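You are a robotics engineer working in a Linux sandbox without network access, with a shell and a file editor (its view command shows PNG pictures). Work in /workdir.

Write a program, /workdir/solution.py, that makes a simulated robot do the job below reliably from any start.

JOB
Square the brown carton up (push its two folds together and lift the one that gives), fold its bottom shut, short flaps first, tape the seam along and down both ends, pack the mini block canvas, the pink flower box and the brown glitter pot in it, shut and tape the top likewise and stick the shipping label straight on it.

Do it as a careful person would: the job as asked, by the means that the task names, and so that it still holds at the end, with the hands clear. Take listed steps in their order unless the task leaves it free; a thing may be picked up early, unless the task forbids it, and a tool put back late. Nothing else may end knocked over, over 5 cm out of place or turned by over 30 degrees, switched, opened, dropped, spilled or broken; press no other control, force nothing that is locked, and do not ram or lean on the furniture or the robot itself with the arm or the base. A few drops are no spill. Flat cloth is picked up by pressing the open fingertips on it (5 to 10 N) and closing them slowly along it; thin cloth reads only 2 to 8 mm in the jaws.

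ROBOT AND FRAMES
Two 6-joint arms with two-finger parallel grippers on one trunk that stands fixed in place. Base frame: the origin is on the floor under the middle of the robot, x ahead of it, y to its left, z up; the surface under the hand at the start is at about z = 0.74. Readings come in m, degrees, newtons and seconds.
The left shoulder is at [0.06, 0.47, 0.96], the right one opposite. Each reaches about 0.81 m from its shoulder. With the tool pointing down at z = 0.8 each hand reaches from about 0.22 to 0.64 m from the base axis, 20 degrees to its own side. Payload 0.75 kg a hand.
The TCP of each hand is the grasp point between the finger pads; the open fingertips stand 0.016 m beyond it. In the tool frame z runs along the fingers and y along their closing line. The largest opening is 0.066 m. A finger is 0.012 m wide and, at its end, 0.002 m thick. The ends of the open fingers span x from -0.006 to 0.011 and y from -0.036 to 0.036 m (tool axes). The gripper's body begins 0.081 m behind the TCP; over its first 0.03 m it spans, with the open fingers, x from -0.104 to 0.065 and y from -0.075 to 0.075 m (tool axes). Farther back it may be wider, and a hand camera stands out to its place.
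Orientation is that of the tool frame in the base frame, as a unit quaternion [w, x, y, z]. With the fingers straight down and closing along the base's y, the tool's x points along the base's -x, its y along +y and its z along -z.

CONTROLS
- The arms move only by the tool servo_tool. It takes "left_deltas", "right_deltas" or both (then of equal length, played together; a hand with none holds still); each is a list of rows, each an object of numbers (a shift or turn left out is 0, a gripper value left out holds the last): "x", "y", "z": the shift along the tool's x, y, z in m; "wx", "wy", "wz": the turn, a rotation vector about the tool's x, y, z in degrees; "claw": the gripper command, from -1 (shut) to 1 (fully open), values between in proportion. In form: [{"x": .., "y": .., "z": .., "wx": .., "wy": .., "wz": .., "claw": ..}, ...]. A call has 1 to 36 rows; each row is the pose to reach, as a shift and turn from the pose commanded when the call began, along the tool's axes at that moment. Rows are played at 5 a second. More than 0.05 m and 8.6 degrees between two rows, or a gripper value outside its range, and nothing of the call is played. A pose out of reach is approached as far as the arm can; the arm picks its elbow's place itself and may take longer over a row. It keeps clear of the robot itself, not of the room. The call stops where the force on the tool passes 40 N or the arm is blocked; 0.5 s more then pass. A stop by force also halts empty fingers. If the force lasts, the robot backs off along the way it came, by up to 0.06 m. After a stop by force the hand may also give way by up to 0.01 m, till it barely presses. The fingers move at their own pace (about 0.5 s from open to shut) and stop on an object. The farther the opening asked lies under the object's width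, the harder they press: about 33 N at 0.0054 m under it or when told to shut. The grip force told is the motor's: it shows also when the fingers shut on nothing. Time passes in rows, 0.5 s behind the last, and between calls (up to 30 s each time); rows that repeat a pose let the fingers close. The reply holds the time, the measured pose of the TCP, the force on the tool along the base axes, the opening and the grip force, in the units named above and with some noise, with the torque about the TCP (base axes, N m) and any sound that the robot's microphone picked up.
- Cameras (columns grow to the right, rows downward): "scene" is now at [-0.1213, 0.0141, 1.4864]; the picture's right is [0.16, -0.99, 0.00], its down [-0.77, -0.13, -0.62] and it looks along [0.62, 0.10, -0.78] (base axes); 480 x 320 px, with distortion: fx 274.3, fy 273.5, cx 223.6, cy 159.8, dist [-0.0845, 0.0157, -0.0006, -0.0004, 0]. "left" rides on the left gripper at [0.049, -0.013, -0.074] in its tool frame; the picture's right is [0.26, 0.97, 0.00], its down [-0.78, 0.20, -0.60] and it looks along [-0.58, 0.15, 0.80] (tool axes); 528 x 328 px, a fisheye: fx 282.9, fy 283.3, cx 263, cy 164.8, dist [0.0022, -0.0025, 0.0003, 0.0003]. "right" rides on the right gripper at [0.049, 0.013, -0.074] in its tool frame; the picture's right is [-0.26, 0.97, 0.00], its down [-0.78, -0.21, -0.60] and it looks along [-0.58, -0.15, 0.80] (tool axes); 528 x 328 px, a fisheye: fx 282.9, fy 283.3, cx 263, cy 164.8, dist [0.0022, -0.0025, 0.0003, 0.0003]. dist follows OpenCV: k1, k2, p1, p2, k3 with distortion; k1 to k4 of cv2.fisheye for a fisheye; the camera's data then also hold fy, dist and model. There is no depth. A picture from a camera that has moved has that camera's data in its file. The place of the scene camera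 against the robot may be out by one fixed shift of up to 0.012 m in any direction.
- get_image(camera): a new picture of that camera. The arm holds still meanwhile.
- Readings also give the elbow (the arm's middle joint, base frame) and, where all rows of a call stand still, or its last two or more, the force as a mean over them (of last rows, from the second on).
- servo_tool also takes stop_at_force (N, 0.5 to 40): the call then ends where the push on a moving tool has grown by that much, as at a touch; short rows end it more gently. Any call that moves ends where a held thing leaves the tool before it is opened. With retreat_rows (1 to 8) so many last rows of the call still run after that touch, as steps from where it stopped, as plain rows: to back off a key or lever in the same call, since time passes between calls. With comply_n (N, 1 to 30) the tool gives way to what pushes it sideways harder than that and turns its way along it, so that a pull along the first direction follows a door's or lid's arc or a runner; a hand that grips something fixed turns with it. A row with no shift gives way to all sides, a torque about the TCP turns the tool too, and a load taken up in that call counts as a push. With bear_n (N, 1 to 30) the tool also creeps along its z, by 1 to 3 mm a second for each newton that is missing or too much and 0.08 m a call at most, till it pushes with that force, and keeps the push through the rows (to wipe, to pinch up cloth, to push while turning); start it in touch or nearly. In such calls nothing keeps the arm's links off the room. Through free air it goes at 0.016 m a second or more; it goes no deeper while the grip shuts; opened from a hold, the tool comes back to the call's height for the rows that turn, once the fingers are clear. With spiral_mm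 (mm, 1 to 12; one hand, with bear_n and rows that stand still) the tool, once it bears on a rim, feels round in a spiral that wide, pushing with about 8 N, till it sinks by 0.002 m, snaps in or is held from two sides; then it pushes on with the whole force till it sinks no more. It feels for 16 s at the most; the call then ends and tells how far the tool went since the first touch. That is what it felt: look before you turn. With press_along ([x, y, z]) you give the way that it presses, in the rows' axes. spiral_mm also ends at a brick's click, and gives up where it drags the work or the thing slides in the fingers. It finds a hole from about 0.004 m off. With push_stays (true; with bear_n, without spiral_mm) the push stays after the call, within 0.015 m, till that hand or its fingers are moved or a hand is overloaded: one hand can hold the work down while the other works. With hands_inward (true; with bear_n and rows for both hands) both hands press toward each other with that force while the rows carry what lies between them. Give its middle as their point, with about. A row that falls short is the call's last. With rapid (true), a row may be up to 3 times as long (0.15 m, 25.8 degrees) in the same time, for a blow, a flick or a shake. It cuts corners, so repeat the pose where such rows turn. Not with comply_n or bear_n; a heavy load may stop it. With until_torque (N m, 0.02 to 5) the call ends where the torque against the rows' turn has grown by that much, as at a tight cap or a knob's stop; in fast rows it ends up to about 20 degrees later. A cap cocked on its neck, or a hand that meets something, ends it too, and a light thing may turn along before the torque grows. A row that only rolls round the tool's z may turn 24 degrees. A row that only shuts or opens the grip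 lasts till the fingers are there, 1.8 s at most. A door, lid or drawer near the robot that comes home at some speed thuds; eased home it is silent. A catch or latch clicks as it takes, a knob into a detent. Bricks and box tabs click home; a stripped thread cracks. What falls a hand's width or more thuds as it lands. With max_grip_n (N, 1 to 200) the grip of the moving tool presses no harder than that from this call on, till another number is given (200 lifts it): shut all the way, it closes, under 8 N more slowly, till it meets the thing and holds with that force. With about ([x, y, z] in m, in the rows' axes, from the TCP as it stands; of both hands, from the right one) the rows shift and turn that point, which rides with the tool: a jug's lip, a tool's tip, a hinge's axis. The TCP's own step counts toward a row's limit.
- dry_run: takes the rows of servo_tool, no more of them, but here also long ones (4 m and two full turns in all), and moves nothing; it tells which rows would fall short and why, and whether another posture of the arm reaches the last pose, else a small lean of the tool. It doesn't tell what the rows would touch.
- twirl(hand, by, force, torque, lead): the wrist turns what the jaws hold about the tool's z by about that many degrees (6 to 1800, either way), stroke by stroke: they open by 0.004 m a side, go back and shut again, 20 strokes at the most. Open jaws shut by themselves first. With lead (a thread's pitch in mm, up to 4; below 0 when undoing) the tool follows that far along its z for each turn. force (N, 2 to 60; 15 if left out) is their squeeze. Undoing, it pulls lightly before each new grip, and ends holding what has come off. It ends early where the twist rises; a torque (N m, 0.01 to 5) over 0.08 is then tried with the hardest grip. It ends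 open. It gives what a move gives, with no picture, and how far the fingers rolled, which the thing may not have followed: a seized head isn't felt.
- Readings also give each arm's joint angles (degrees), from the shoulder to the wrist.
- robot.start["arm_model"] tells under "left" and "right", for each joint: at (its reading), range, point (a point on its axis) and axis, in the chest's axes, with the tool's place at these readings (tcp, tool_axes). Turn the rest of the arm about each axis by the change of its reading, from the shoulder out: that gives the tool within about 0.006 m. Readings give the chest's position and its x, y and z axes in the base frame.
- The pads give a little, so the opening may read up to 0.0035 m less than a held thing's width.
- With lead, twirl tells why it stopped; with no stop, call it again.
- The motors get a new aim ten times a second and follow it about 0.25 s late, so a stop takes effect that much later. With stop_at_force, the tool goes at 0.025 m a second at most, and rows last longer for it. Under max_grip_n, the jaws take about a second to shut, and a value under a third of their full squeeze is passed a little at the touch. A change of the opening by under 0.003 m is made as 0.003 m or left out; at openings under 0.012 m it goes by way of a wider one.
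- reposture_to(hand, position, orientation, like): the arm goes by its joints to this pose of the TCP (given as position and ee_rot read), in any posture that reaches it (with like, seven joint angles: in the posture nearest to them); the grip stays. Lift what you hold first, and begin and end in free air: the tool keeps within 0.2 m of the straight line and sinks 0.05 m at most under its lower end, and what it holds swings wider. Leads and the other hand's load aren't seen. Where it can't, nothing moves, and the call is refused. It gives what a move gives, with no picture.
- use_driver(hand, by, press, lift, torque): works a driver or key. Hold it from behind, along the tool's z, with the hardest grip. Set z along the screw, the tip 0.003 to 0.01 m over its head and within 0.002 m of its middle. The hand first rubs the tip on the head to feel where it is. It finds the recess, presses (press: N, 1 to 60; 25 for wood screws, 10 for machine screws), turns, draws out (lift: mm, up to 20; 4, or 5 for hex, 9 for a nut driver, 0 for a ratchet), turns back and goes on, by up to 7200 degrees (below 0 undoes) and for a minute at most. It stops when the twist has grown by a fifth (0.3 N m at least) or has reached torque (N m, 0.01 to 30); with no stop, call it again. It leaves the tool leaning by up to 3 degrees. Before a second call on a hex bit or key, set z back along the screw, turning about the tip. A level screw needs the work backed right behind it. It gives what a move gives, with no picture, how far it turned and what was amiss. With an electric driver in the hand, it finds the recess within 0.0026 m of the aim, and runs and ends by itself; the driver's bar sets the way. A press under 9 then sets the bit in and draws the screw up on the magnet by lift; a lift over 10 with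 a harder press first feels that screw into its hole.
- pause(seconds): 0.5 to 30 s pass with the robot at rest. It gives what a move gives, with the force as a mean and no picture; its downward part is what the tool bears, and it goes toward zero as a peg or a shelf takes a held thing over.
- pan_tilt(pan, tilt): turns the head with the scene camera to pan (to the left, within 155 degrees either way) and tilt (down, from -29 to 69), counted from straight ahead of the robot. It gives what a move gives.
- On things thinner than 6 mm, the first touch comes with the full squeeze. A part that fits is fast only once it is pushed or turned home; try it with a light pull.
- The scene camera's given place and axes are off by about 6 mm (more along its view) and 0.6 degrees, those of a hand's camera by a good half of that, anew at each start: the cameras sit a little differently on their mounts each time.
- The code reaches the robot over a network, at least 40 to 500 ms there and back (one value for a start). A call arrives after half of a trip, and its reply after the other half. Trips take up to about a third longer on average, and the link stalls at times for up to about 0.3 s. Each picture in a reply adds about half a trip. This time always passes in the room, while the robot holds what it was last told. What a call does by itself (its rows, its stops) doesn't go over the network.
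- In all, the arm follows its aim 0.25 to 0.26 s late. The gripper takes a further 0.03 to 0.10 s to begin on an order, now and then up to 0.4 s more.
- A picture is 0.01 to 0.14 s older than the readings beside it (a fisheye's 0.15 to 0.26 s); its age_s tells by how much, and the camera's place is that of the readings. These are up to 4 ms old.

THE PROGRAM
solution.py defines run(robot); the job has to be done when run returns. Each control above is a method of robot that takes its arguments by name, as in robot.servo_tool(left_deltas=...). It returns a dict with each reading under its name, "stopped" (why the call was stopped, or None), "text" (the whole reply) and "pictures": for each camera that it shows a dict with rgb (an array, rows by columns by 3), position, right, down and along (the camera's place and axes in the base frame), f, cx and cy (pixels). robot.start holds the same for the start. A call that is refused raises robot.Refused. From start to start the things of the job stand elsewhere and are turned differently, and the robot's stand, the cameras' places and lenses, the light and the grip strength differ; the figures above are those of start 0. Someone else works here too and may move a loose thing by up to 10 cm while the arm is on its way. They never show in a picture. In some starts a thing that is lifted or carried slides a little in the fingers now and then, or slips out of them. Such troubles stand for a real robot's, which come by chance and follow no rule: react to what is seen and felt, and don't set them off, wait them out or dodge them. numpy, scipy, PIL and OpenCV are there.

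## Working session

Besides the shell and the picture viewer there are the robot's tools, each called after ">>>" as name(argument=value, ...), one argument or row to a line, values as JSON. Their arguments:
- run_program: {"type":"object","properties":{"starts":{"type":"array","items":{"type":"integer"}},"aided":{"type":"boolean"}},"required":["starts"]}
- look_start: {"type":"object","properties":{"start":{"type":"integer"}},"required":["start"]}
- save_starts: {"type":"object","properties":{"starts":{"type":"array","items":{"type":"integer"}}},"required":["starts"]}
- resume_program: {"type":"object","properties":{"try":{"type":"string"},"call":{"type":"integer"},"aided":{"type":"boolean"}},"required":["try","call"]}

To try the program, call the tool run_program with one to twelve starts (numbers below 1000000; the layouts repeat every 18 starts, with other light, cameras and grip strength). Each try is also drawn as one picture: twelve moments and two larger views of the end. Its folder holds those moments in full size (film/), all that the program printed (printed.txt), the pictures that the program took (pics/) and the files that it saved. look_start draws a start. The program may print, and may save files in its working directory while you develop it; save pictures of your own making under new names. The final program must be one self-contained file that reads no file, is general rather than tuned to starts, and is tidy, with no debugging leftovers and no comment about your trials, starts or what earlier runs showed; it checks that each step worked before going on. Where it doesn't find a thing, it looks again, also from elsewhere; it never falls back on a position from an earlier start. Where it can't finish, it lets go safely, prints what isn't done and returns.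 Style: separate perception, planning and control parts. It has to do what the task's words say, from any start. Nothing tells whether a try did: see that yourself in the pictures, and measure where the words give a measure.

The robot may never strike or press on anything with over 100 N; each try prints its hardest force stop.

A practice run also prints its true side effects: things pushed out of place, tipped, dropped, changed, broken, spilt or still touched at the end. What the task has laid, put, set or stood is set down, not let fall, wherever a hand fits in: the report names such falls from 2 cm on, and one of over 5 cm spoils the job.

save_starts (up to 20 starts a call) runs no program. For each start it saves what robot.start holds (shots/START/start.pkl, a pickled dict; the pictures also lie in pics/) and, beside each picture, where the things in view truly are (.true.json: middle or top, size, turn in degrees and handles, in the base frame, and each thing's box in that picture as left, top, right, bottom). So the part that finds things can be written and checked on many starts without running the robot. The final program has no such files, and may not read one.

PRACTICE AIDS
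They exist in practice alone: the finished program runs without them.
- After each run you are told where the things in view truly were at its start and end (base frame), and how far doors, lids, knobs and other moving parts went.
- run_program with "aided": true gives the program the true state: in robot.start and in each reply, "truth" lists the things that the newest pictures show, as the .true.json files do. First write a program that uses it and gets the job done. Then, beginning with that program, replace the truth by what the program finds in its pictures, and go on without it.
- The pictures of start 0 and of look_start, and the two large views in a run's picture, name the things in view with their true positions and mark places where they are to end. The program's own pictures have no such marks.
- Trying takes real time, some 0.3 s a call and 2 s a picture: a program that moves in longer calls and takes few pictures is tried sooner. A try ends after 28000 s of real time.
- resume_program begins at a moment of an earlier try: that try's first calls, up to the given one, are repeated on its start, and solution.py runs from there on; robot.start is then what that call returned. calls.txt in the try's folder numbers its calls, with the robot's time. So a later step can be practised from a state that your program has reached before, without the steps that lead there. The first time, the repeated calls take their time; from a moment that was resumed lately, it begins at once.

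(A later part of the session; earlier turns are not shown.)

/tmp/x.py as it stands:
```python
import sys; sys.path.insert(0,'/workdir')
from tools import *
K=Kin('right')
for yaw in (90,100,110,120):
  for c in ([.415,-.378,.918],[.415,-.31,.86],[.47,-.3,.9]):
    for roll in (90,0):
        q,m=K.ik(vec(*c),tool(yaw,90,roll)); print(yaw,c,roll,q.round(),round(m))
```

```bash
cd /workdir && cat src/job.py
```

```text
# ======================================================================================
# The job
# ======================================================================================

# Where each hand's camera looks at the flat carton from, and how the hand is rolled, to show the errors of all joints.
CALIBRATION_EYES = {
    "right": [((0.27, -0.40, 1.03), 60), ((0.25, -0.32, 0.98), -60), ((0.24, -0.16, 0.99), 60), ((0.48, -0.21, 1.0), 30),
              ((0.45, -0.15, 1.04), -30), ((0.33, -0.25, 1.1), 0), ((0.42, -0.45, 0.98), 0), ((0.46, -0.45, 0.93), -60)],
    "left": [((0.32, 0.15, 0.99), -60), ((0.39, 0.09, 1.06), -60), ((0.23, 0.04, 1.0), -60), ((0.24, 0.01, 1.03), 60),
             ((0.34, 0.05, 1.0), 0), ((0.51, 0.10, 0.99), 30), ((0.42, 0.10, 0.95), -30), ((0.30, 0.10, 1.12), 90)]}
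MIDDLE = vec(0.48, -0.15, TABLE)
TRIES = 5


def moved(old, new):
    """By how much a thing's place has changed, with a degree counted as a millimetre."""
    return max(apart(old.p, new.p), abs(wrap(new.yaw - old.yaw)) / 1000)


class Worker:
    """Looks for things, and takes the hands along plans."""

    def __init__(self, robot):
        self.bot = Bot(robot)
        self.planner = Planner(self.bot.arms)
        self.table, self.head, self.things = {}, np.zeros(6), {}

    @property
    def carton(self):
        return self.things[CARTON]

    def note(self, name, thing):
        self.things[name] = thing
        self.planner.things[name] = thing.blocks()
        return thing

    def shot(self, camera):
        view = self.bot.picture(camera)
        return Shot(view.moved(self.head) if camera == "scene" else view.on_arm(self.bot.arms[camera]), self.table[camera])

    def spot(self, name, shot, span=0.12, turn=24):
        """The thing if the shot shows it, else None."""
        thing, score = locate(shot, self.things[name], span, turn)
        return self.note(name, thing) if score > 0.3 else None

    def find(self, name, span=0.12, turn=24):
        """Looks for a thing with the head, then with the hands out of the way, then with the hands' cameras."""
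        if self.spot(name, self.shot("scene"), span, turn):
            return self.things[name]
        self.park()
        if self.spot(name, self.shot("scene"), max(span, 0.3), 90):
            return self.things[name]
        for hand, x in itertools.product(HANDS, (0.3, 0.45)):
            pose = looking(hand, vec(x, 0.3 * SIDE[hand] - 0.1, 1.12), at_height(self.things[name].p, TABLE))
            if hand in self.table and self.planner.worth([leg(**{hand: pose})]) > 0:
                self.go(hand, [pose])
                found = self.spot(name, self.shot(hand), 0.25, 90)
                self.park(hand)
                if found:
                    return found
        raise Trouble(f"the {name} is nowhere to be seen")

    def sure(self, thing, rival):
        """How far the head's picture shows a thing rather than its rival."""
        return favours(self.shot("scene"), thing, rival)

    def recognise(self, *cartons):
        """Looks which of these the carton is like now."""
        shot = self.shot("scene")
        self.note(CARTON, max((locate(shot, carton, 0.12, 24) for carton in cartons), key=lambda found: found[1])[0])

    def back_off(self, hand, *offsets):
        """Shifts a hand as far as it reaches."""
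        with contextlib.suppress(Trouble):
            self.bot.shift(hand, *offsets, step=0.015)

    def let_go(self):
        """Takes the empty hands off whatever they touch, and parks them."""
        hands = [hand for hand in HANDS if not len(self.planner.load[hand])]
        for hand in hands:
            if self.planner.clearance(hand, [self.bot.posture(hand)], OPEN) < 0.015:
                back = -self.bot.aim(hand).R[:, 2] * 0.03
                self.back_off(hand, back + Z * 0.005, back + Z * 0.06)
        self.park(*hands)

    def go(self, hand, poses):
        """Takes the hand round all things to the first of the poses, in a posture that suits the others too."""
        bot, planner = self.bot, self.planner
        end, gap = planner.track(hand, poses, bot.posture(hand)).joints[0], poses[0].gap
        other = planner.body(OTHER[hand], bot.posture(OTHER[hand]), OPEN)
        for _ in range(5):
            why = bot.travel(hand, planner.route(hand, bot.posture(hand), end, OPEN if gap is None else gap, other), gap)
            if not why and np.abs(bot.readings(hand) + bot.arms[hand].offset - end).max() < 8:
                return
            bot.resync(hand)
            if not bot.now["stopped"] and planner.clearance(hand, [bot.posture(hand), end], OPEN) > 0.06:
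                with contextlib.suppress(Trouble):
                    bot.swing_to(hand, end)
        raise Trouble(f"the {hand} hand does not get to {np.round(poses[0].p, 2)}")

    def park(self, *hands):
        for hand in hands or HANDS:
            if np.linalg.norm(self.bot.aim(hand).p - HOME[hand].p) > 0.01:
                self.go(hand, [HOME[hand]])

    def approach(self, plan):
        for hand, poses in joined(plan).items():
            self.go(hand, poses)

    def follow(self, plan, lenient=False):
        """Takes the hands through the legs of a plan; if lenient, also when something springs out of the fingers."""
        for ways, pace in plan:
            why = self.bot.move(**ways, **pace, lenient=lenient)
            if why:
                raise Trouble(f"a hand was stopped ({why})")

    def choose(self, options, make, ignore=()):
        """The plan for the best of the options."""
        value, arguments = self.planner.best(options, make, ignore)
        if value < -0.5:
            raise Trouble("the hands have no room or no reach for it")
        return arguments

    def begin(self, name, make):
        """Brings the hands to the start of the plan make(thing), and returns the plan once the thing is still there."""
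        thing = self.find(name)
        for _ in range(4):
            plan = make(thing)
            self.approach(plan)
            old, thing = thing, self.find(name)
            if moved(old, thing) < 0.012:
                return make(thing)
        raise Trouble(f"the {name} keeps moving")


class Job(Worker):
    """The steps of the job; each ends with a check that it has worked."""

    def __init__(self, robot):
        super().__init__(robot)
        self.slip = self.gun_home = self.taken = None
        self.failures, self.gape, self.has_label = 0, 0.0, False

    def attempt(self, step, *arguments):
        """Does a step, and again after a failure, from hands that are empty and clear."""
        for self.failures in range(TRIES):
            try:
                return step(*arguments)
            except Trouble as trouble:
                last = trouble
                self.recover()
        raise last

    def recover(self):
        for action in (self.withdraw_gun, self.put_item_back, self.let_go, self.put_gun_back, self.park):
            with contextlib.suppress(Trouble):
                action()

    def look_round(self):
        """Finds the things on the table, and how the arms and the cameras are off."""
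        self.bot.call("pan_tilt", pan=-10, tilt=48)
        self.planner.things["unseen"] = [Block.spanning((0.62, -1, 0), (1, 1, 1.0)), Block.spanning((0, -1, 0), (1, 1, 0.84))]
        self.park()
        self.table["scene"] = table_colour([self.bot.picture("scene")])
        self.things = {CARTON: Flat(MIDDLE, 90), GUN: Gun.lying(MIDDLE - Y * 0.33, 0),
                       LABEL: Label(at_height(MIDDLE + Y * 0.3, Label.FED), 0), LEAFLET: Leaflet(MIDDLE + X * 0.18, 0)}
        self.things.update({name: Item(MIDDLE + Y * 0.25, 0, name) for name in ITEMS})
        self.spot(LEAFLET, self.shot("scene"), 0.22, 32)
        self.calibrate()
        shot = self.shot("scene")
        self.spot(LEAFLET, shot)
        for name in (GUN, LABEL) + ITEMS:
            if not self.spot(name, shot, 0.3, 90 if name in ITEMS else 60):
                self.find(name, 0.4, 90)
        del self.planner.things["unseen"]

    def calibrate(self):
        for _ in range(3):
            flat, views = self.find(CARTON, 0.26, 60), {hand: [] for hand in HANDS}
            for hand, eyes in CALIBRATION_EYES.items():
                for eye, roll in eyes:
                    pose = looking(hand, vec(*eye), flat.p, roll)
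                    if self.planner.worth([leg(**{hand: pose})], ("unseen",)) > 0:
                        self.go(hand, [pose])
                        views[hand].append(self.bot.picture(hand))
                self.park(hand)
                self.table[hand] = table_colour(views[hand])
            scene = Shot(self.bot.picture("scene"), self.table["scene"])
            if moved(flat, self.find(CARTON)) < 0.005:
                arms, head, fit = calibrate(flat, scene, {hand: [Shot(v, self.table[hand]) for v in views[hand]] for hand in HANDS})
                if fit > 0.55:
                    self.bot.arms.update(arms)
                    self.head = head
                    return
        raise Trouble("the cameras' pictures do not agree")

    def make_room(self):
        """Moves items that are in the way, and slides the flat carton to where both hands get at its folds."""
        for _ in range(6):
            flat = self.find(CARTON)
            by, blocking = clearing(self.planner, flat, [self.find(name, turn=90) for name in ITEMS])
            if blocking:
                self.move_item("left", max(blocking, key=lambda name: self.things[name].p[1]), OUT_OF_THE_WAY)
            elif np.linalg.norm(by) > 0.012:
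                self.drag_carton(flat.nudged((*by[:2], 0)))
            else:
                return

    def drag_carton(self, goal):
        def make(carton, lean):
            return dragging(carton, goal, lean)

        lean, = self.choose([(lean / 100, lean) for lean in (0, 6, 12)], lambda lean: make(self.carton, lean), (CARTON, "table"))
        self.follow(self.begin(CARTON, lambda carton: make(carton, lean))[1:])
        self.note(CARTON, goal)
        self.park()
        self.find(CARTON)

    def take_item(self, hand, name, how_for):
        """Grips an item; how_for(item) tells how, and that is returned."""
        for _ in range(4):
            old = self.find(name, turn=90)
            how = how_for(old)
            self.approach(picking(hand, old, *how))
            item = self.spot(name, self.shot(hand), 0.035, 12)
            if item and moved(old, item) < 0.02:
                self.follow(picking(hand, item, *how)[1:])
                self.bot.grip(hand, 0.0, 7, 8)
                if self.holds(hand, item):
                    grasp = grasp_of(item, *how)._replace(gap=None)
                    self.taken = hand, item, grasp
                    self.planner.load[hand] = (corners(item.blocks()[0]) - grasp.p) @ grasp.R
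                    del self.planner.things[name]
                    return how
                self.release(hand)
            self.park(hand)
        raise Trouble(f"the {hand} hand gets no hold of the {name}")

    def holds(self, hand, item):
        return abs(self.bot.gap(hand) + 0.002 - item.size[1]) < 0.007

    def release(self, hand, rise=0.07):
        self.taken, self.planner.load[hand] = None, np.zeros((0, 3))
        self.bot.grip(hand, OPEN, 4)
        self.bot.shift(hand, Z * rise, step=0.018)

    def put_item_back(self):
        """If a hand was stopped with an item, sets that down where it was taken."""
        if self.taken:
            hand, item, grasp = self.taken
            if self.bot.gap(hand) > 0.02:
                self.go(hand, [shifted(grasp, Z * 0.048)])
                self.follow([leg(**{hand: grasp}, step=0.012, hold=2)])
            self.note(item.name, item)
            self.release(hand)

    def move_item(self, hand, name, places):
        goals = []

        def how_for(item):
            value, (goal, *how) = moving(self.planner, hand, item, places)
            if value < -0.5:
                raise Trouble(f"the {hand} hand has no room or no reach for the {name}")
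            goals.append(goal)
            return how

        how = self.take_item(hand, name, how_for)
        self.follow(carrying(hand, self.things[name], goals[-1], *how))
        self.note(name, goals[-1])
        self.release(hand)
        self.park(hand)

    def square(self):
        """Squares the carton up; if a try has left it partly open, it is first pressed flat again."""
        if not isinstance(self.carton, Flat):
            self.drag_carton(Flat(at_height(self.carton.p + Y * 0.03, TABLE), self.carton.yaw))
            self.gape = 0.0025
        self.make_room()
        options = [(abs(spot) * 3 + k / 10, spot, SQUARING_GOAL + by)
                   for spot in (0, 0.02, -0.02, 0.035, -0.035) for k, by in enumerate((ZERO, Y * 0.015, -X * 0.015))]
        spot, goal = self.choose(options, lambda *how: squaring(self.carton, *how), ("table", CARTON))
        plan, flat = self.begin(CARTON, lambda flat: squaring(flat, spot, goal, gape=self.gape)), self.carton
        try:
            self.follow(plan[:1])
            lifts = [self.feel_table(hand, plan[1].ways[hand][0]) for hand in HANDS]
            plan = squaring(flat, spot, goal, lifts, min(19 + 3 * self.failures, 26), self.gape)
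            self.follow(plan[2:5])
            if self.sure(Carton.opened(flat.fold, flat.yaw, 30), tilted(flat, 12)) < 0:
                self.follow(plan[3:4] + plan[1:2])
                raise Trouble("the right fold does not give")
            self.note(CARTON, Carton.opened(goal, 90, 88))
            self.follow(plan[5:])
        finally:
            self.let_go()
            self.recognise(flat, *(Carton.opened(goal, 90, angle) for angle in range(10, 101, 10)))
        if self.carton.angle < 76:
            raise Trouble("the carton does not stay square")

    def feel_table(self, hand, pose):
        """How much higher than reckoned the table is for a hand that should just touch it in this pose."""
        self.follow([leg(**{hand: shifted(pose, Z * 0.01)}, step=0.012, hold=2)])
        force = self.bot.now[hand + "_ft_force"][2]
        for z in np.arange(0.006, -0.012, -0.002):
            self.follow([leg(**{hand: shifted(pose, Z * z)}, hold=1)])
            rise = self.bot.now[hand + "_ft_force"][2] - max(force, 3)
            if rise > 7:
                return max(self.bot.where(hand).p[2] - pose.p[2], z + rise / 4500)
        raise Trouble(f"the {hand} hand does not feel the table")

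    def shift_carton(self, up):
        """Lifts the carton by its ends and sets it down in a good place, with that side up.

        If the hands cannot turn it over from where it is, they only bring it to a better place.
        """
        carton = self.find(CARTON)
        value, (goal, *how) = best_hug(self.planner, carton, up)
        if value < -0.3 and up != carton.up and apart(carton.p, goal.p) > 0.04:
            if carton.up in ("top", "bottom"):
                return self.shift_carton(carton.up)
            return self.drag_carton(Carton.resting(goal.p + X * 0.015, 92, carton.up, carton.angle, carton.flaps))
        if value < -0.5:
            raise Trouble("the hands have no room or no reach to lift the carton")
        plan = self.begin(CARTON, lambda carton: hugging(carton, goal, *how))
        try:
            self.follow(plan)
            self.note(CARTON, goal)
        finally:
            self.let_go()
            self.recognise(goal, carton._replace(angle=90))

    def turn_up(self, up):
        for _ in range(5):
            if self.carton.up != up:
                self.shift_carton(NEXT_UP[self.carton.up])
        if self.carton.up != up:
            raise Trouble("the carton does not turn over")

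    def straighten(self, make):
        """Moves the carton to a better place if the hands do not reach all of the plan make(carton)."""
        if self.planner.worth(make(self.find(CARTON)), None) < 0.2:
            self.shift_carton(self.carton.up)

    def stayed(self, carton):
        """Whether the carton is still where it was, as it is if its flaps gave way to the hands."""
        return moved(carton, self.find(CARTON)) < 0.03

    def fold_short_flaps(self):
        self.straighten(folding)
        self.follow(self.begin(CARTON, lambda carton: folding_short(carton, "right")), lenient=True)
        if not self.stayed(self.note(CARTON, self.carton.folded("short", 0, 70))):
            raise Trouble("the right short flap does not give")
        with self.pinched(-1):
            plan = folding_short(self.carton, "left")
            self.go("left", joined(plan)["left"])
            self.follow(plan, lenient=True)
            self.note(CARTON, self.carton.folded("short", 70, 95))
        self.park("left")
        with self.pinched(1):
            self.note(CARTON, self.carton.folded("short", 95, 95))

    @contextlib.contextmanager
    def pinched(self, side):
        """The right hand pinches a short flap against its wall meanwhile."""
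        plan = self.begin(CARTON, lambda carton: creasing(carton, side))
        self.follow(plan[1:-1], lenient=True)
        try:
            if self.bot.now["right_finger_force"] < 1:
                raise Trouble("a short flap is not folded in")
            yield
        finally:
            self.follow(plan[-1:], lenient=True)

    def fold_long_flaps(self):
        self.straighten(folding_long)
        self.follow(self.begin(CARTON, folding_long)[1:], lenient=True)
        carton = self.note(CARTON, self.carton.folded("long", 48, 48))
        self.park()
        if not self.stayed(carton):
            raise Trouble("the long flaps do not give")
        if self.sure(self.carton, self.carton.folded("long", 0, 0)) < 0:
            self.note(CARTON, self.carton.folded("long", 0, 0))
            raise Trouble("the long flaps are not folded in")

    def hold_shut(self):
        self.follow(self.begin(CARTON, pressing_shut))
        if self.bot.where("left").p[2] - self.bot.aim("left").p[2] > 0.01:
            raise Trouble("the long flaps do not go down")
        self.note(CARTON, self.carton.folded("long", 90, 90))

    def carry_gun(self, slip):
        """Takes note of how the gun has slipped in the right hand, or with None that it has left it."""
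        self.slip = slip
        if slip is None:
            self.bot.bear("right")
            self.planner.load["right"] = np.zeros((0, 3))
        else:
            held = Gun.held(*slip)
            self.bot.bear("right", Gun.WEIGHT, held.at(Gun.CENTRE), held.at(Gun.ROLLER))
            self.planner.load["right"] = np.vstack([block.points(0.03) for block in held.blocks()])
            self.planner.things.pop(GUN, None)

    def look_at_gun(self):
        """Looks how the gun lies in the hand, and tells whether it can be worked with."""
        self.carry_gun(gun_slip(self.shot("scene"), self.bot.where("right"), self.slip))
        return self.slip[1] < 8

    def take_gun(self):
        for _ in range(5):
            old = self.find(GUN, turn=60)
            self.approach(taking_gun(old))
            gun = self.spot(GUN, self.shot("right"), 0.035, 12)
            if gun and moved(old, gun) < 0.02:
                self.gun_home = self.gun_home or gun
                self.follow(taking_gun(gun)[1:])
                self.bot.grip("right", 0.0, 4)
                self.carry_gun(np.zeros(3))
                if not self.bot.shift("right", Z * 0.035, step=0.012, hold=1) and self.look_at_gun() and self.slip[0] < 0.008:
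                    return
                self.lay_gun(gun)
            self.park("right")
        raise Trouble("the right hand gets no hold of the tape gun")

    def lay_gun(self, place):
        if self.bot.gap("right") > 0.01:
            self.approach(laying_down(place, *self.slip))
            self.look_at_gun()
            plan = laying_down(place, *self.slip)
            self.follow(plan[:2])
            self.carry_gun(None)
            self.follow(plan[2:], lenient=True)
            self.note(GUN, place)
        self.carry_gun(None)
        self.note(GUN, self.things[GUN])
        self.bot.grip("right", 0.053, 3)
        self.back_off("right", Z * 0.1)

    def withdraw_gun(self):
        """If the hand was stopped with the gun at the carton, takes the gun off it."""
        if self.slip is not None:
            aim, carton = self.bot.aim("right"), self.carton
            roller = Gun.held(*self.slip).placed(aim.p, aim.R).at(Gun.ROLLER)
            if carton.blocks()[0].distance(roller[None])[0] < 0.04:
                below = max(0.0, carton.p[2] + LID - roller[2])
                out = carton.along * np.copysign(0.03 if below else 0.0, carton.along @ (roller - carton.p))
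                self.back_off("right", out, out + Z * (below + 0.05))

    def put_gun_back(self):
        """Lays the gun where it lay; while the carton has yet to be turned over, no nearer to it than leaves room for that."""
        if self.slip is None:
            return
        aside = np.clip(self.gun_home.p[1] + 0.5, 0, 0.08) if self.carton.up == "bottom" else 0.0
        place = self.gun_home.nudged((0, -aside, 0))
        for _ in range(3):
            if self.slip is not None:
                self.lay_gun(place)
            self.park("right")
            gun = self.find(GUN, turn=60)
            if apart(gun.p, place.p) < 0.03 and abs(wrap(gun.yaw - place.yaw)) < 18:
                return
            self.take_gun()
        raise Trouble("the tape gun is not back in its place")

    def roll(self, places, step=0.006):
        """Takes the gun's roller through places; returns what was heard meanwhile."""
        self.bot.listen()
        self.follow([leg(right=[rolling(self.carton, Gun.held(*self.slip), *place) for place in places], step=step, turn=4, hold=2)])
        return self.bot.listen()

    def lay_tape(self):
        """Rolls tape up the right end, along the seam and down the left end, while the left hand holds the carton."""
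        self.find(CARTON, 0.04, 8)
        self.approach(taping(self.carton, Gun.held(*self.slip)))
        self.roll(TAPE_WAY["come"], 0.015)
        if not self.look_at_gun():
            raise Trouble("the tape gun has slipped in the hand")
        self.roll(TAPE_WAY["touch"])
        self.roll(TAPE_WAY["climb"])
        self.bot.shift("left", Z * 0.03, step=0.01)
        self.follow([leg(left=holding_corner(self.carton, 0.03))])
        self.roll(TAPE_WAY["cross"])
        self.look_at_gun()
        self.follow([leg(left=[holding_corner(self.carton, 0), holding_corner(self.carton, 0, 16)], step=0.008, hold=2)])
        self.roll(TAPE_WAY["round"])
        cut = any("snap" in self.roll(places) for places in [TAPE_WAY["descend"]] + [[place] for place in TAPE_WAY["cut"]])
        if "snap" not in self.roll(TAPE_WAY["leave"], 0.015) and not cut:
            raise Trouble("the tape is not cut")
        self.back_off("left", Z * 0.025 + self.carton.along * 0.02)
        self.park("left")

    def is_taped(self):
        """Whether the flaps stay shut, and tape shows all along the seam and on both ends."""
        carton, across = self.find(CARTON), np.cross(self.carton.along, Z)
        shot = self.shot("scene")
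        found = [taped(shot, np.array([carton.at(s, 0, LID) for s in np.linspace(-0.1, 0.1, 11)]), across)]
        for hand in HANDS:
            options = [(abs(far - 0.14) + abs(high - 0.06), far, high) for far in (0.14, 0.11, 0.17) for high in (0.06, 0.1, 0.14)]
            self.approach(at_tails(carton, hand, *self.choose(options, lambda *how: at_tails(carton, hand, *how))))
            tail = np.array([carton.at(SIDE[hand] * END, 0, LID - z) for z in np.arange(0.012, 0.08, 0.006)])
            found.append(taped(self.shot(hand), tail, across))
            self.park(hand)
        return found[0].min() > 0.2 and min(found[1][:5].min(), found[2][:5].min()) > 0.2

    def tape(self):
        self.straighten(sealing)
        self.hold_shut()
        self.take_gun()
        self.lay_tape()
        self.put_gun_back()
        if not self.is_taped():
            raise Trouble("the tape is not all on")

    def is_packed(self, name):
        """Whether the right hand's camera sees an item in the carton."""
        carton = self.find(CARTON)
        self.go("right", [stowing(carton, self.things[name])[0].ways["right"][0]._replace(gap=OPEN)])
        shown = area_inside(self.shot("right"), carton, self.things[name].colour)
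        self.park("right")
        return shown > 0.0008

    def pack(self, name):
        """The left hand passes an item on by way of the table, and the right one sets it into the carton."""
        if self.failures and self.is_packed(name):
            self.planner.things.pop(name, None)
            return
        for other in ITEMS:
            if other != name and other in self.planner.things and nearness(self.find(other, turn=90).blocks(), RELAY_ROOM) < 0:
                self.move_item("left", other, OUT_OF_THE_WAY)
        self.move_item("left", name, relays(self.planner, self.things[name]))
        self.take_item("right", name, lambda item: (15 - item.yaw if item.round else 180 * round((15 - item.yaw) / 180), STOWING_LEAN))
        start = self.bot.aim("right")
        self.follow([leg(right=shifted(start, Z * 0.04), step=0.012),
                     leg(right=start._replace(p=at_height(start.p, self.carton.p[2] + LEGS + 0.06)))])
        plan = stowing(self.find(CARTON), self.things[name])
        self.follow(plan)
        self.release("right", (plan[0].ways["right"][0].p - self.bot.aim("right").p)[2])
        if not self.is_packed(name):
            raise Trouble(f"the {name} is not seen in the carton")

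    def take_label(self):
        self.straighten(lambda carton: labelling(label_on(carton)))
        plan = self.begin(LABEL, taking_label)
        self.follow(plan[1:3])
        self.bot.grip("left", 0.0, 4)
        self.follow(plan[3:], lenient=True)
        if locate(self.shot("scene"), self.things[LABEL], 0.02, 8)[1] > 0.3:
            raise Trouble("the label is still on its feeder")
        self.has_label = True

    def stick_label(self):
        if self.has_label:
            plan = self.begin(CARTON, lambda carton: labelling(label_on(carton)))
            self.has_label = False
            self.follow(plan, lenient=True)
        self.park()
        carton = self.find(CARTON)
        self.note(LABEL, label_on(carton))
        label = self.spot(LABEL, self.shot("scene"), 0.04, 20)
        if not label or abs(wrap(label.yaw - carton.yaw)) > 6:
            raise Trouble("the label is not seen straight on the carton")

    def steps(self):
        """Each step: what it is called, its method and its arguments."""
        def shutting(end):
            return [(f"fold the short {end} flaps", self.fold_short_flaps), (f"fold the long {end} flaps", self.fold_long_flaps),
                    (f"tape the {end}", self.tape)]

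        return [("find the things", self.look_round), ("square the carton up", self.square),
                ("stand it bottom up", self.turn_up, "bottom"), *shutting("bottom"), ("turn it over", self.turn_up, "top"),
                *((f"pack the {name}", self.pack, name) for name in ITEMS), *shutting("top"),
                ("take the label", self.take_label), ("stick the label on", self.stick_label)]


def run(robot):
    job = Job(robot)
    steps = job.steps()
    for k, (_, *step) in enumerate(steps):
        try:
            job.attempt(*step)
        except Trouble as trouble:
            print(f"Stopped, because {trouble}. Not done: " + ", ".join(words for words, *_ in steps[k:]) + ".")
            return
    print("The job is done.")
```

```bash
cd /workdir && cat src/bot.py && cat dev/dbg.py && cat dev/x.py dev/x2.py
```

```text
# ======================================================================================
# Control
# ======================================================================================

class Bot:
    """Moves the hands through true poses in the base frame, making up for the give, sag and friction of the joints."""
    GIVE = vec(0.8, 0.29, 0.3, 1.0, 1.3, 5.4)  # degrees for each N m
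    SAG = vec(0, 0.156, 0.12, 0.6, 0.45, 0)
    FRICTION = vec(0.17, 0.08, 0.33, 0.15, 0.17, 0.12)  # degrees
    LOADED_FRICTION = vec(0, 0.1, 0, 0, 0, 0)

    def __init__(self, robot):
        self.robot = robot
        self.now = dict(robot.start)
        self.plain = {hand: Arm(hand) for hand in HANDS}  # the arms as the robot takes them to be
        self.arms = dict(self.plain)
        self.heard = ""
        self.command, self.goal, self.slide, self.push, self.burden = {}, {}, {}, {}, {}
        for hand in HANDS:
            self.bear(hand)
            self.resync(hand)

    def bear(self, hand, weight=0.0, centre=ZERO, contact=ZERO):
        """Tells what the hand holds: its weight, its centre and the point that pushes (tool axes)."""
        self.burden[hand] = weight, centre, contact

    def readings(self, hand):
        """The joint readings, made finer by the reading of the tool's pose."""
        near = vec(*self.now[hand + "_joint angles"])[[0, 1, 3, 4, 5, 6]]
        w, x, y, z = self.now[hand + "_ee_rot"]
        q = self.plain[hand].ik(vec(*self.now[hand + "_position"]), Rotation.from_quat([x, y, z, w]).as_matrix(), near)
        return q if np.abs(q - near).max() < 0.5 else near

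    def where(self, hand):
        return Pose(*self.arms[hand].fk(self.readings(hand) + self.arms[hand].offset))

    def posture(self, hand):
        """The true joint angles that the arm aims at."""
        return self.goal[hand] + self.arms[hand].offset

    def aim(self, hand):
        return Pose(*self.arms[hand].fk(self.posture(hand)), None, self.push[hand])

    def gap(self, hand):
        return self.now[hand + "_finger_gap"]

    def listen(self):
        """What was heard since the last time of asking."""
        heard, self.heard = self.heard, ""
        return heard

    def resync(self, hand):
        """Works out the commanded joint angles from the readings and the load on the motors."""
        arm, q = self.arms[hand], self.readings(hand)
        _, _, points, axes = arm.chain(q)
        load = np.r_[np.cross(axes, points[3] - points)[:3] @ self.now[hand + "_ft_force"],
                     axes[3:] @ self.now[hand + "_ft_torque"]]
        self.command[hand] = q - self.GIVE * load - self.SAG * arm.weight(q)
        self.goal[hand], self.slide[hand], self.push[hand] = q, np.zeros(6), ZERO

    def commands(self, hand, rows):
        """For each row: the joint command, its goal, the way that the joints slide and the push."""
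        arm, last, slide, out = self.arms[hand], self.goal[hand], self.slide[hand], []
        held, centre, contact = self.burden[hand]
        for q, _, push in rows:
            q = q - arm.offset
            p, R, points, axes = arm.chain(q)
            effort = np.cross(axes, p + R @ contact - points) @ push + np.cross(axes, p + R @ centre - points) @ Z * held
            weight = arm.weight(q)
            slide, last = np.clip(slide + (q - last) / 0.2, -1, 1), q
            friction = slide * (self.FRICTION + self.LOADED_FRICTION * abs(weight))
            out.append((q - self.SAG * weight + self.GIVE * effort + friction, q, slide, push))
        return out

    def call(self, name, **arguments):
        try:
            reply = getattr(self.robot, name)(**arguments)
        except self.robot.Refused as refusal:
            raise Trouble(f"the robot refused {name}: {refusal}") from refusal
        self.heard += "".join(line for line in reply["text"].splitlines() if line.startswith("heard"))
        self.now.update(reply)

    def picture(self, camera):
        self.call("get_image", camera=camera)
        return View(self.now["pictures"][camera], self.readings(camera) if camera in HANDS else None)

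    @staticmethod
    def delta(origin, pose, gap):
        values = np.r_[origin[1].T @ (pose[0] - origin[0]), np.degrees(rotvec(origin[1].T @ pose[1]))]
        row = dict(zip(("x", "y", "z", "wx", "wy", "wz"), map(float, values)))
        return row if gap is None else dict(row, claw=float(np.clip(2 * gap / OPEN - 1, -1, 1)))

    def play(self, rows, lenient=False, **options):
        """rows: for each hand a list of (true joint angles, gap, push). Returns why it stopped, or None.

        If lenient, it goes on when something springs out of the fingers.
        """
        commands = {hand: self.commands(hand, r) for hand, r in rows.items()}
        poses = {hand: [self.plain[hand].fk(c[0]) for c in commands[hand]] for hand in rows}
        total, i, escapes = max(map(len, rows.values())), 0, 0
        while i < total:
            origin = {hand: self.plain[hand].fk(self.command[hand]) for hand in rows}
            deltas, served, j = {hand: [] for hand in rows}, [], i
            while j < total and len(served) < 30:
                if j > i and any(angle_between(origin[hand][1], poses[hand][j][1]) > 115 for hand in rows):
                    break
                legs = {hand: (poses[hand][j - 1] if j > i else origin[hand], poses[hand][j]) for hand in rows}
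                n = max(pieces(a, b, 0.049, 8.4) for a, b in legs.values())
                for hand, (a, b) in legs.items():
                    deltas[hand] += [self.delta(origin[hand], between(a, b, (k + 1) / n), rows[hand][j][1]) for k in range(n)]
                served += [j] * n
                j += 1
            self.call("servo_tool", **{hand + "_deltas": d for hand, d in deltas.items()}, **options)
            why = self.now["stopped"] or ("a row fell short" if "out of reach" in self.now["text"] else None)
            if why:
                for hand in HANDS if self.now["stopped"] else rows:
                    self.resync(hand)
                escape = re.search(r"row (\d+).*left the tool", why)
                if not (lenient and escape and escapes < 12):
                    return why
                i, escapes = min(served[int(escape[1]) - 1] + 1, total - 1), escapes + 1
                continue
            for hand in rows:
                self.command[hand], self.goal[hand], self.slide[hand], self.push[hand] = commands[hand][j - 1]
            i = j
        return None

    def move(self, step=0.027, turn=6.0, hold=0, lenient=False, **ways):
        """ways: for each hand a pose or a list of poses, joined by straight lines; the hands keep in step."""
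        ways = {hand: [self.aim(hand)] + (way if isinstance(way, list) else [way]) for hand, way in ways.items()}
        rows = {hand: [] for hand in ways}
        last = {hand: self.posture(hand) for hand in ways}
        for k in range(1, max(map(len, ways.values()))):
            n = max(max(pieces(w[k - 1], w[k], step, turn), math.ceil(np.linalg.norm(w[k].push - w[k - 1].push) / 3))
                    for w in ways.values())
            t, dt = 0.0, 1 / n
            while t < 1 - 1e-6:
                u = min(t + dt, 1.0)
                q = {hand: self.arms[hand].ik(*between(w[k - 1], w[k], u), last[hand]) for hand, w in ways.items()}
                if max(np.abs(q[hand] - last[hand]).max() for hand in ways) > 10 and dt > 0.1 / n:
                    dt /= 2
                    continue
                for hand, w in ways.items():
                    if self.arms[hand].margin(q[hand]) < min(-2, self.arms[hand].margin(last[hand]) - 0.1):
                        raise Trouble(f"the {hand} hand does not reach {np.round(w[k].p, 2)}")
                    rows[hand].append((q[hand], w[k].gap, w[k - 1].push * (1 - u) + w[k].push * u))
                last, t, dt = q, u, min(2 * dt, 1 / n)
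        return self.play({hand: r + r[-1:] * hold for hand, r in rows.items()}, lenient)

    def shift(self, hand, *offsets, **pace):
        return self.move(**{hand: [shifted(self.aim(hand), by) for by in offsets]}, **pace)

    def grip(self, hand, gap, rows=3, force=200):
        return self.play({hand: [(self.posture(hand), gap, self.push[hand])] * rows}, max_grip_n=force)

    def travel(self, hand, stops, gap, pace=1.0, hold=2):
        """Goes by the joints through the given postures."""
        stops = [self.posture(hand)] + list(stops)
        rows = []
        for start, end in zip(stops, stops[1:]):
            line = joint_line(start, end)
            poses = [self.arms[hand].fk(q) for q in line]
            cost = [max(0.01, np.linalg.norm(b[0] - a[0]) / 0.04, np.abs(dq).max() / 8, angle_between(a[1], b[1]) / 7.5)
                    for a, b, dq in zip(poses, poses[1:], np.diff(line, axis=0))]
            spent = np.r_[0, np.cumsum(cost)] / pace
            for mark in np.linspace(0, spent[-1], math.ceil(spent[-1]) + 1)[1:]:
                rows.append((vec(*(np.interp(mark, spent, angles) for angles in line.T)), gap, ZERO))
        why = self.play({hand: rows + rows[-1:] * hold})
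        miss = self.readings(hand) - self.goal[hand]
        if not why and np.abs(miss).max() < 3:  # in free air a miss shows that the command is not quite the one reckoned
            self.command[hand] = self.command[hand] + 0.3 * miss
        return why

    def swing_to(self, hand, q):
        """Has the robot itself take the arm to a posture, for where rows cannot lead it."""
        read = q - self.arms[hand].offset
        p, R = self.plain[hand].fk(read)
        x, y, z, w = Rotation.from_matrix(R).as_quat()
        self.call("reposture_to", hand=hand, position=p.tolist(), orientation=[w, x, y, z],
                  like=np.insert(read, 2, 0).tolist())
        self.resync(hand)
import pickle, builtins, time, traceback, base64, zlib
np.set_printoptions(precision=3, suppress=True, linewidth=220)
_LOG = open("log.txt", "w")
def log(*a):
    builtins.print(*a, file=_LOG, flush=True)
class Rec:
    """wraps the robot, records all replies"""
    def __init__(self, robot):
        self.r = robot; self.start = robot.start; self.Refused = robot.Refused
        self.f = open("rec.pkl", "wb"); self.n = 0; self.T = {t['name']: t for t in robot.start.get('truth') or []}; self.last={}
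        pickle.dump(("start", {}, robot.start), self.f)
    def __getattr__(self, name):
        fn = getattr(self.r, name)
        def call(**k):
            out = fn(**k); self.n += 1
            if name=='get_image': self.last={t['name']: t for t in out.get('truth') or []}
            self.T.update({t['name']: t for t in out.get('truth') or []})
            o = dict(out)
            if name != 'get_image': o.pop('pictures', None)
            pickle.dump((name, {a: v for a, v in k.items() if 'deltas' not in a}, o), self.f); self.f.flush()
            if out.get('stopped') or 'out of reach' in out['text']: log('   !! call', self.n, 'STOP', (out.get('stopped') or 'short')[:110])
            return out
        return call
    def note(self, *a):
        pickle.dump(("note", {}, a), self.f); self.f.flush()
def st(b, tag="", hands=HANDS):
    s = f"   [{tag}] t={b.now['time']:.0f} n={b.robot.n}"
    for h in hands:
        p, R = b.where(h)[:2]; a = b.aim(h)
        s += f" | {h[0]} {p} e{np.round((p-a[0])*1000)} r{angle_between(R,a[1]):.1f} F{np.round(b.now[h+'_ft_force'])} g{b.gap(h)}"
    log(s, b.heard)
LOCAL={'':(0,-.08175,0),' back wall':(0,.08175,0),' left wall':(.11175,0,0),' right wall':(-.11175,0,0)}
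PIV={}
for e,u in (('bottom',-1),('top',1)):
    PIV.update({f' front {e} flap':(0,-.08175,u*.0555),f' back {e} flap':(0,.08175,u*.0555),f' left {e} flap':(.11175,0,u*.052),f' right {e} flap':(-.11175,0,u*.052)})
def truebox(T):
    A,B=[],[]; s=''
    for n,t in sorted(T.items()):
        k=n.replace('brown carton','')
        if k in LOCAL: A.append(LOCAL[k]); B.append(t['centre'])
        if k in PIV and 'pivot' in t: A.append(PIV[k]); B.append(t['pivot'])
        if 'now' in t and abs(t['now'])>6: s+=f" {''.join(w[0] if w!='bottom' else 'B' for w in k.split())}={t['now']:.0f}"
    if len(A)<3: return None,None,s
    A,B=np.array(A),np.array(B)
    M=Rotation.align_vectors(B-B.mean(0),A-A.mean(0))[0].as_matrix()
    return B.mean(0)-M@A.mean(0),M,s
def against(T,name,a):
    t=T.get({GUN:'red tape gun',LEAFLET:'carton leaflet'}.get(name,name)); s=''
    if isinstance(a,Carton):
        c,M,s=truebox(T)
        if c is None: return s
        yaw=bearing(M[:,0]); s=f' tilt{angle_between(rot(Z,wrap(a.yaw-yaw))@M,a.axes):.0f}'+s
    elif not t: return ''
    elif isinstance(a,Flat): c,yaw=np.array(t['centre'])+.08*heading(t['yaw']),t['yaw']+180; c[2]=TABLE
    else:
        c,yaw=np.array(t['centre']),t['yaw']+(0 if name==GUN else 90)
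        if name in ITEMS: c[2]=t['foot_top_z'][0]
        if name==LEAFLET: c=at_height(c-heading(yaw)*.0965,TABLE)
    return f" err{np.round((a.p-c)*1000)} {0 if getattr(a,'round',0) else wrap(a.yaw-yaw,180):.0f}"+s
_locate=locate
def locate(shot,thing,*a,**k):
    out=_locate(shot,thing,*a,**k); locate.last=(thing,out,shot.view.fisheye); return out
_best_hug=best_hug
def best_hug(pl,c,up):
    t0=time.time(); v,a=_best_hug(pl,c,up); log('   hug',round(v,2),a[0].p[:2],round(a[0].yaw),a[1:],f'{time.time()-t0:.0f}s'); return v,a
_taped=taped
def taped(*a):
    v=_taped(*a); log('   tape',np.round(v*100).astype(int)); return v
_area=area_inside
def area_inside(sh,c,col):
    log('   inside',{k:round(_area(sh,c,k)*1e4) for k in('teal','pink','orange')}); return _area(sh,c,col)
class Dev(Job):
    loud=False
    def spot(self,name,shot,*a,**k):
        out=super().spot(name,shot,*a,**k); old,(t,sc),fe=locate.last; self.bot.robot.note('spot',name,type(old).__name__,tuple(old),tuple(t),sc)
        log(f"   see n={self.bot.robot.n} {name[-6:]}{'*' if fe else ''} {t.p[:2]} {t.yaw:.0f} s{sc:.2f}"+against(self.bot.robot.last,name,t)+('' if out else ' MISS'))
        return out
    def true_held(self):
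        P=self.bot.where('right'); g=self.bot.robot.last.get('red tape gun')
        if not g: return None
        c=P.R.T@(g['centre']-P.p); d=P.R.T@(np.array(g['centre'])-g['handles'][0])
        return Gun(c,tool(0,math.degrees(math.atan2(d[2],-d[0]))).T)
    def look_at_gun(self):
        ok=super().look_at_gun(); a=self.true_held()
        if a: self.bot.robot.note('held',tuple(a),tuple(self.bot.where('right'))[:2])
        log('   gun slip',np.round(self.slip*(1000,1,1)),a and f"true lean {math.degrees(math.atan2(a.R[2,0],-a.R[0,0]))-35:.0f} {np.round((a.R.T@a.p+Gun.GRIP)*1000)}"); return ok
    def sure(self,a,b):
        v=super().sure(a,b); log(f'   sure {v:.2f}',truebox(self.bot.robot.last)[2]); return v
    def recognise(self,*c):
        super().recognise(*c); t=self.carton; log(f"   recognised n={self.bot.robot.n} {getattr(t,'up','flat')} {t.p[:2]} {t.yaw:.0f} a{getattr(t,'angle',0):.0f}"+against(self.bot.robot.last,CARTON,t))
    def recover(self):
        import sys; e=sys.exc_info()[1]; log(f'TROUBLE n={self.bot.robot.n} t={self.bot.now["time"]:.0f}',e); print('trouble:',str(e)[:60]); super().recover(); log(f'   recovered n={self.bot.robot.n}')
    def roll(self,places,*a):
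        h=super().roll(places,*a); P=self.bot.where('right'); c=self.carton; r=P.p+P.R@Gun.held(*self.slip).at(Gun.ROLLER)-c.at(0,0,LID)
        log('   roll',np.round(places[-1],3),'->',np.round(vec(r@c.along,r@np.cross(c.along,Z),r[2])*1000),np.round(self.bot.now['right_ft_force']),h.replace('heard: ',' ')); return h
    def follow(self,plan,**k):
        for i,l in enumerate(plan):
            super().follow([l],**k)
            if self.loud: st(self.bot,f'leg{i}',list(l.ways))
    def choose(self,options,make,ignore=()):
        options=list(options)
        t0=time.time(); v,a=self.planner.best(options,make,ignore); log('   choose',round(v,2),[x.p[:2].tolist()+[round(x.yaw)] if hasattr(x,'yaw') else x for x in a],f'{time.time()-t0:.0f}s')
        return super().choose([(0,*a)],make,ignore)
    def make_room(self):
        if BLOB and getattr(self,'roomy',0): return
        super().make_room(); self.roomy=1; self.save('open')
    def peek(self,tag='',cam='scene'):
        self.bot.picture(cam); c,M,s=truebox(self.bot.robot.last); log('   peek',tag,c,s)
    def save(self,tag):
        d={k:v for k,v in vars(self).items() if k not in('bot','planner') and not callable(v)}
        def enc(v): return {k:enc(x) for k,x in v.items()} if isinstance(v,dict) else [enc(x) for x in v] if isinstance(v,list) else ('@',type(v).__name__,tuple(v)) if hasattr(v,'_fields') else v
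        pickle.dump(dict(n=self.bot.robot.n+BASE,vars=enc(d),obst=list(self.planner.things),arms={h:np.r_[a.offset,a.shoulder-Arm(h).shoulder,a.mount] for h,a in self.bot.arms.items()}),open(f'state_{tag}.pkl','wb'))
    def restore(self,blob):
        S=pickle.loads(zlib.decompress(base64.b64decode(blob)))
        def dec(v): return {k:dec(x) for k,x in v.items()} if isinstance(v,dict) else [dec(x) for x in v] if isinstance(v,list) else globals()[v[1]](*v[2]) if isinstance(v,tuple) and v and isinstance(v[0],str) and v[0]=='@' else v
        vars(self).update(dec(S['vars'])); self.bot.arms.update({h:Arm(h,e) for h,e in S['arms'].items()})
        for n,t in self.things.items():
            if n in S['obst']: self.note(n,t)
    def do(self,*names):
        for n in names:
            n,*arg=n.split(':'); tag=n+''.join('_'+a.split()[-1] for a in arg); tag+='2'*(tag in self.save.__func__.__dict__); self.save.__func__.__dict__[tag]=1
            self.save(tag); log(f"== {tag} t={self.bot.now['time']:.0f} n={self.bot.robot.n}")
            try: self.attempt(getattr(self,n),*arg)
            except Trouble as e: log('GAVE UP',e); print('GAVE UP',n); return
            except Exception: log(traceback.format_exc()); print('CRASH',n); return
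        self.save('end'); log(f"== end t={self.bot.now['time']:.0f} n={self.bot.robot.n}")
BASE=0; BLOB=None
def start(robot):
    j=Dev(Rec(robot))
    if BLOB: j.restore(BLOB)
    return j
ALL=['look_round','square','turn_up:bottom','fold_short_flaps','fold_long_flaps','tape','turn_up:top']+['pack:'+n for n in ITEMS]+['fold_short_flaps','fold_long_flaps','tape','take_label','stick_label']
def tp(j,tag=''):
    j.bot.picture('scene'); T=j.bot.robot.T; c,M,s=truebox(j.bot.robot.last); g=T['red tape gun']; P=j.bot.where('right')
    G=Gun.held(*j.slip).placed(P.p,P.R); d=np.array(g['centre'])-g['handles'][0]; d0=G.R@vec(.087,.0184,0)
    R=rot(unit(np.cross(d0,d)),math.degrees(math.acos(min(1,unit(d0)@unit(d)))))@G.R
    r=np.array(g['centre'])+R@Gun.ROLLER-c; a=M[:,0]
    log('   TP',tag,'box',np.round(c*1000),f'yaw{bearing(a):.1f} up{np.round(M[:2,2]*57)} roller',np.round(vec(r@a,r@np.cross(a,Z),r[2]-LID)*1000),f'tilt{math.degrees(math.asin(-R[2,0])):.0f} |d|{np.linalg.norm(d)*1000:.0f}',' '.join(w for w in s.split() if 'tf' in w),j.bot.listen())
def sq(j,tag=''):
    j.bot.picture('scene'); T=j.bot.robot.last; w=T.get('brown carton back wall'); r=T.get('brown carton'); o=''
    for h in HANDS:
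        o+=f" | {h[0]} e{np.round((j.bot.where(h).p-j.bot.aim(h).p)*1000)}"
    log('  SQ',tag,'a',w and round(180-w['now']),r and np.round(np.array(r['centre'])*1000),r and r['yaw'],o)
def slow(j,plan,every=2,tag=''):
    for k,l in enumerate(plan):
        n=max(map(len,l.ways.values()))
        for i in range(0,n,every):
            Job.follow(j,[Leg({h:P[i:i+every] for h,P in l.ways.items()},dict(l.pace,hold=0))],lenient=True); j.bot.picture('scene'); c,M,s=truebox(j.bot.robot.last)
            log(f'  {tag}{k}.{i}',None if c is None else f'{np.round(c*1000)} y{bearing(M[:,0]):.0f} up{np.round(M[:2,2]*57)}',s,*[f"|{h[0]} e{np.round((j.bot.where(h).p-j.bot.aim(h).p)*1000)}" for h in l.ways])
TRIES=2
def run(robot):
    j=start(robot); j.do(*ALL)
TRIES=2
def run(robot):
    j=start(robot); j.note(CARTON,Carton.opened(SQUARING_GOAL,90,20)); j.let_go(); j.recognise(*(Carton.opened(SQUARING_GOAL,90,a) for a in range(10,45,6)))
    j.do(*ALL[1:])
```

```bash
cd /workdir && sed -n 1,140p src/things.py; cat calls.py; python3 calls.py 099_start1 229 236
```

```text
# ======================================================================================
# The things of the job
# ======================================================================================

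LENGTH, WIDTH, HEIGHT, FLAP, BOARD = 0.22, 0.16, 0.111, 0.08, 0.0035
END = LENGTH / 2 + BOARD  # from the carton's middle to the outside of an end wall
FLANK = WIDTH / 2 + BOARD
LID = HEIGHT / 2 + BOARD  # ... to the outside of its shut flaps
LEGS = HEIGHT / 2 + FLAP  # ... to the edge of its open long flaps
SHORT_HINGE, LONG_HINGE = HEIGHT / 2 - BOARD, HEIGHT / 2
CORNERS = np.array(list(itertools.product((-1.0, 1.0), repeat=3)))


def corners(block):
    return block.centre + CORNERS * block.half @ block.axes.T


def disc(centre, radius, count=20):
    turns = np.linspace(0, 2 * np.pi, count, endpoint=False)
    return centre + radius * np.column_stack([np.cos(turns), np.sin(turns), 0 * turns])


def cylinder(x, y, radius, low, high):
    return np.vstack([disc(vec(x, y, low), radius), disc(vec(x, y, high), radius)])


class Placed(namedtuple("Placed", "p yaw")):
    """Where a thing stands and how it is turned."""

    @property
    def R(self):
        return rot(Z, self.yaw)

    def at(self, points):
        return self.p + np.asarray(points, float) @ self.R.T

    def nudged(self, x):
        return Placed(self.p + vec(x[0], x[1], 0), self.yaw + x[2])


class Carton(namedtuple("Carton", "p axes angle flaps")):
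    """The carton as a tube with flaps.

    Its axes point to the left end wall, to the back wall and to the top. The angle is that between
    the front wall and the left one: nearly 0 when it is flat. Flaps maps (end, kind) to the degrees
    that the two of a pair are folded in, the left or back one first, with end 1 for the top and -1 for the bottom.
    """
    colour = "card"

    @classmethod
    def resting(cls, p, yaw, up, angle=90.0, flaps=None):
        """On the table, with the back wall up (up: "back" or "front") or an end up ("top" or "bottom")."""
        flaps = flaps or {(end, kind): (0, 0) for end in (1, -1) for kind in ("short", "long")}
        a = heading(yaw)
        n = {"back": Z, "front": -Z, "top": np.cross(Z, a), "bottom": np.cross(a, Z)}[up]
        down = {"top": -1, "bottom": 1}.get(up)
        rise = WIDTH / 2 * sin(angle) + BOARD if down is None else LID if min(flaps[down, "long"]) > 45 else LEGS
        return cls(at_height(p, TABLE + rise), np.column_stack([a, n, np.cross(a, n)]), angle, flaps)

    @property
    def along(self):
        return self.axes[:, 0]

    @property
    def yaw(self):
        return bearing(self.along)

    @property
    def up(self):
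        """Which of its sides is up."""
        n, u = self.axes[2, 1:]
        return ("back" if n > 0 else "front") if abs(n) > abs(u) else ("top" if u > 0 else "bottom")

    @property
    def fold(self):
        """The middle of the left fold, on which it lies when its back is up."""
        return at_height(self.p + self.along * (LENGTH + WIDTH * cos(self.angle)) / 2, TABLE)

    @classmethod
    def opened(cls, fold, yaw, angle):
        """Lying on its front wall with its left fold there."""
        return cls.resting(fold - heading(yaw) * (LENGTH + WIDTH * cos(angle)) / 2, yaw, "back", angle)

    @property
    def upper(self):
        return 1 if self.up == "top" else -1

    def folded(self, kind, *degrees):
        return self._replace(flaps={**self.flaps, (self.upper, kind): degrees})

    def nudged(self, x):
        """Shifted by x[:2], turned by x[2] and with its angle changed by x[3], if that is given."""
        return Carton.resting(self.p + vec(x[0], x[1], 0), self.yaw + x[2], self.up,
                              self.angle + (x[3] if len(x) > 3 else 0), self.flaps)

    def at(self, s, n, z):
        """A point of the standing carton: along its seam, across it away from the robot, and above its middle."""
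        return self.p + self.along * s + np.cross(self.along, Z) * n + Z * z

    def walls(self):
        """For each wall: its kind, which of the two it is, its middle, its direction, its outward normal and its length."""
        a, n, _ = self.axes.T
        slant, out = n * sin(self.angle) - a * cos(self.angle), a * sin(self.angle) + n * cos(self.angle)
        for which, s in enumerate((1, -1)):
            yield "long", which, self.p + slant * s * WIDTH / 2 + n * s * BOARD / 2, a, n * s, LENGTH
            yield "short", which, self.p + a * s * LENGTH / 2 + out * s * BOARD / 2, slant, out * s, WIDTH

    def panels(self):
        u, blocks = self.axes[:, 2], []
        for kind, which, middle, way, out, length in self.walls():
            hinge = LONG_HINGE if kind == "long" else SHORT_HINGE
            blocks.append(Block(middle, np.column_stack([way, out, u]), vec(length / 2 + BOARD / 2, BOARD / 2, hinge)))
            for end in (1, -1):
                fold = self.flaps[end, kind][which]
                reach, face = u * end * cos(fold) - out * sin(fold), out * cos(fold) + u * end * sin(fold)
                blocks.append(Block(middle + u * end * hinge + reach * FLAP / 2, np.column_stack([way, face, reach]),
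                                    vec(length / 2 - 0.003, BOARD / 2, FLAP / 2)))
        return blocks

    def solids(self):
        return [corners(block) for block in self.panels()]

    def blocks(self):
        local = (np.vstack(self.solids()) - self.p) @ self.axes
        return [Block.spanning(local.min(0), local.max(0)).placed(self.p, self.axes)]


class Flat(Placed):
    """The flat carton, by the middle of its outline on the table; its x axis points to the left fold."""
    FOLD, CREASE, HIGH, LOW = (LENGTH + WIDTH) / 2, (LENGTH - WIDTH) / 2, 0.0128, 0.0073
    colour, angle = "card", 0.0

    @property
    def fold(self):
        return self.at((self.FOLD, 0, 0))

    def nudged(self, x):
        return Flat(*super().nudged(x))

    def solids(self):
import pickle,sys,numpy as np
f=open(f'runs/{sys.argv[1]}/rec.pkl','rb'); n=0; a,b=int(sys.argv[2]),int(sys.argv[3]); hs=sys.argv[4:] or ['left','right']
while True:
    try: name,k,o=pickle.load(f)
    except EOFError: break
    if name in('start','note'): continue
    n+=1
    if a<=n<=b and name!='get_image': print(n,o['time'],*[f"{h[0]} {np.round(np.array(o[h+'_position'])*1000).astype(int).tolist()} F{np.round(o[h+'_ft_force']).astype(int).tolist()} q{np.round(np.delete(o[h+'_joint angles'],2)).astype(int).tolist()} g{o[h+'_finger_gap']*1000:.0f}".replace(', ',' ') for h in hs],(o['stopped'] or '')[:22],*[l for l in o['text'].splitlines() if l.startswith('heard')])
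230 411.4 l [450 -89 974] F[-12 11 2] q[42 48 58 79 51 -97] g0 r [265 -209 1004] F[0 1 5] q[80 -17 153 -108 56 131] g66 
231 412.8 l [435 -100 978] F[16 -14 -3] q[44 46 60 81 49 -98] g0 r [276 -204 1003] F[-4 -6 0] q[77 -16 152 -111 54 133] g66 
232 418.2 l [487 -62 977] F[19 -3 1] q[39 46 60 81 48 -98] g0 r [334 -174 946] F[-7 -3 10] q[50 7 104 -5 62 18] g66 
233 419.4 l [487 -62 990] F[9 1 -9] q[39 46 58 77 50 -93] g0 r [333 -174 943] F[-6 -3 9] q[50 8 104 -5 62 18] g66 
234 421.3 l [485 -60 994] F[-6 6 0] q[39 44 60 74 48 -90] g0 r [333 -174 942] F[1 1 0] q[50 8 104 -5 62 18] g66 stopped in row 7 (left
235 423.2 l [486 -60 994] F[-4 3 1] q[39 44 60 75 48 -91] g0 r [330 -176 1030] F[2 2 -5] q[50 4 92 -5 78 17] g66 
236 427.1 l [301 306 993] F[8 -4 1] q[38 -23 128 -6 57 14] g0 r [330 -176 1030] F[1 1 -5] q[50 4 92 -5 78 17] g66 
```

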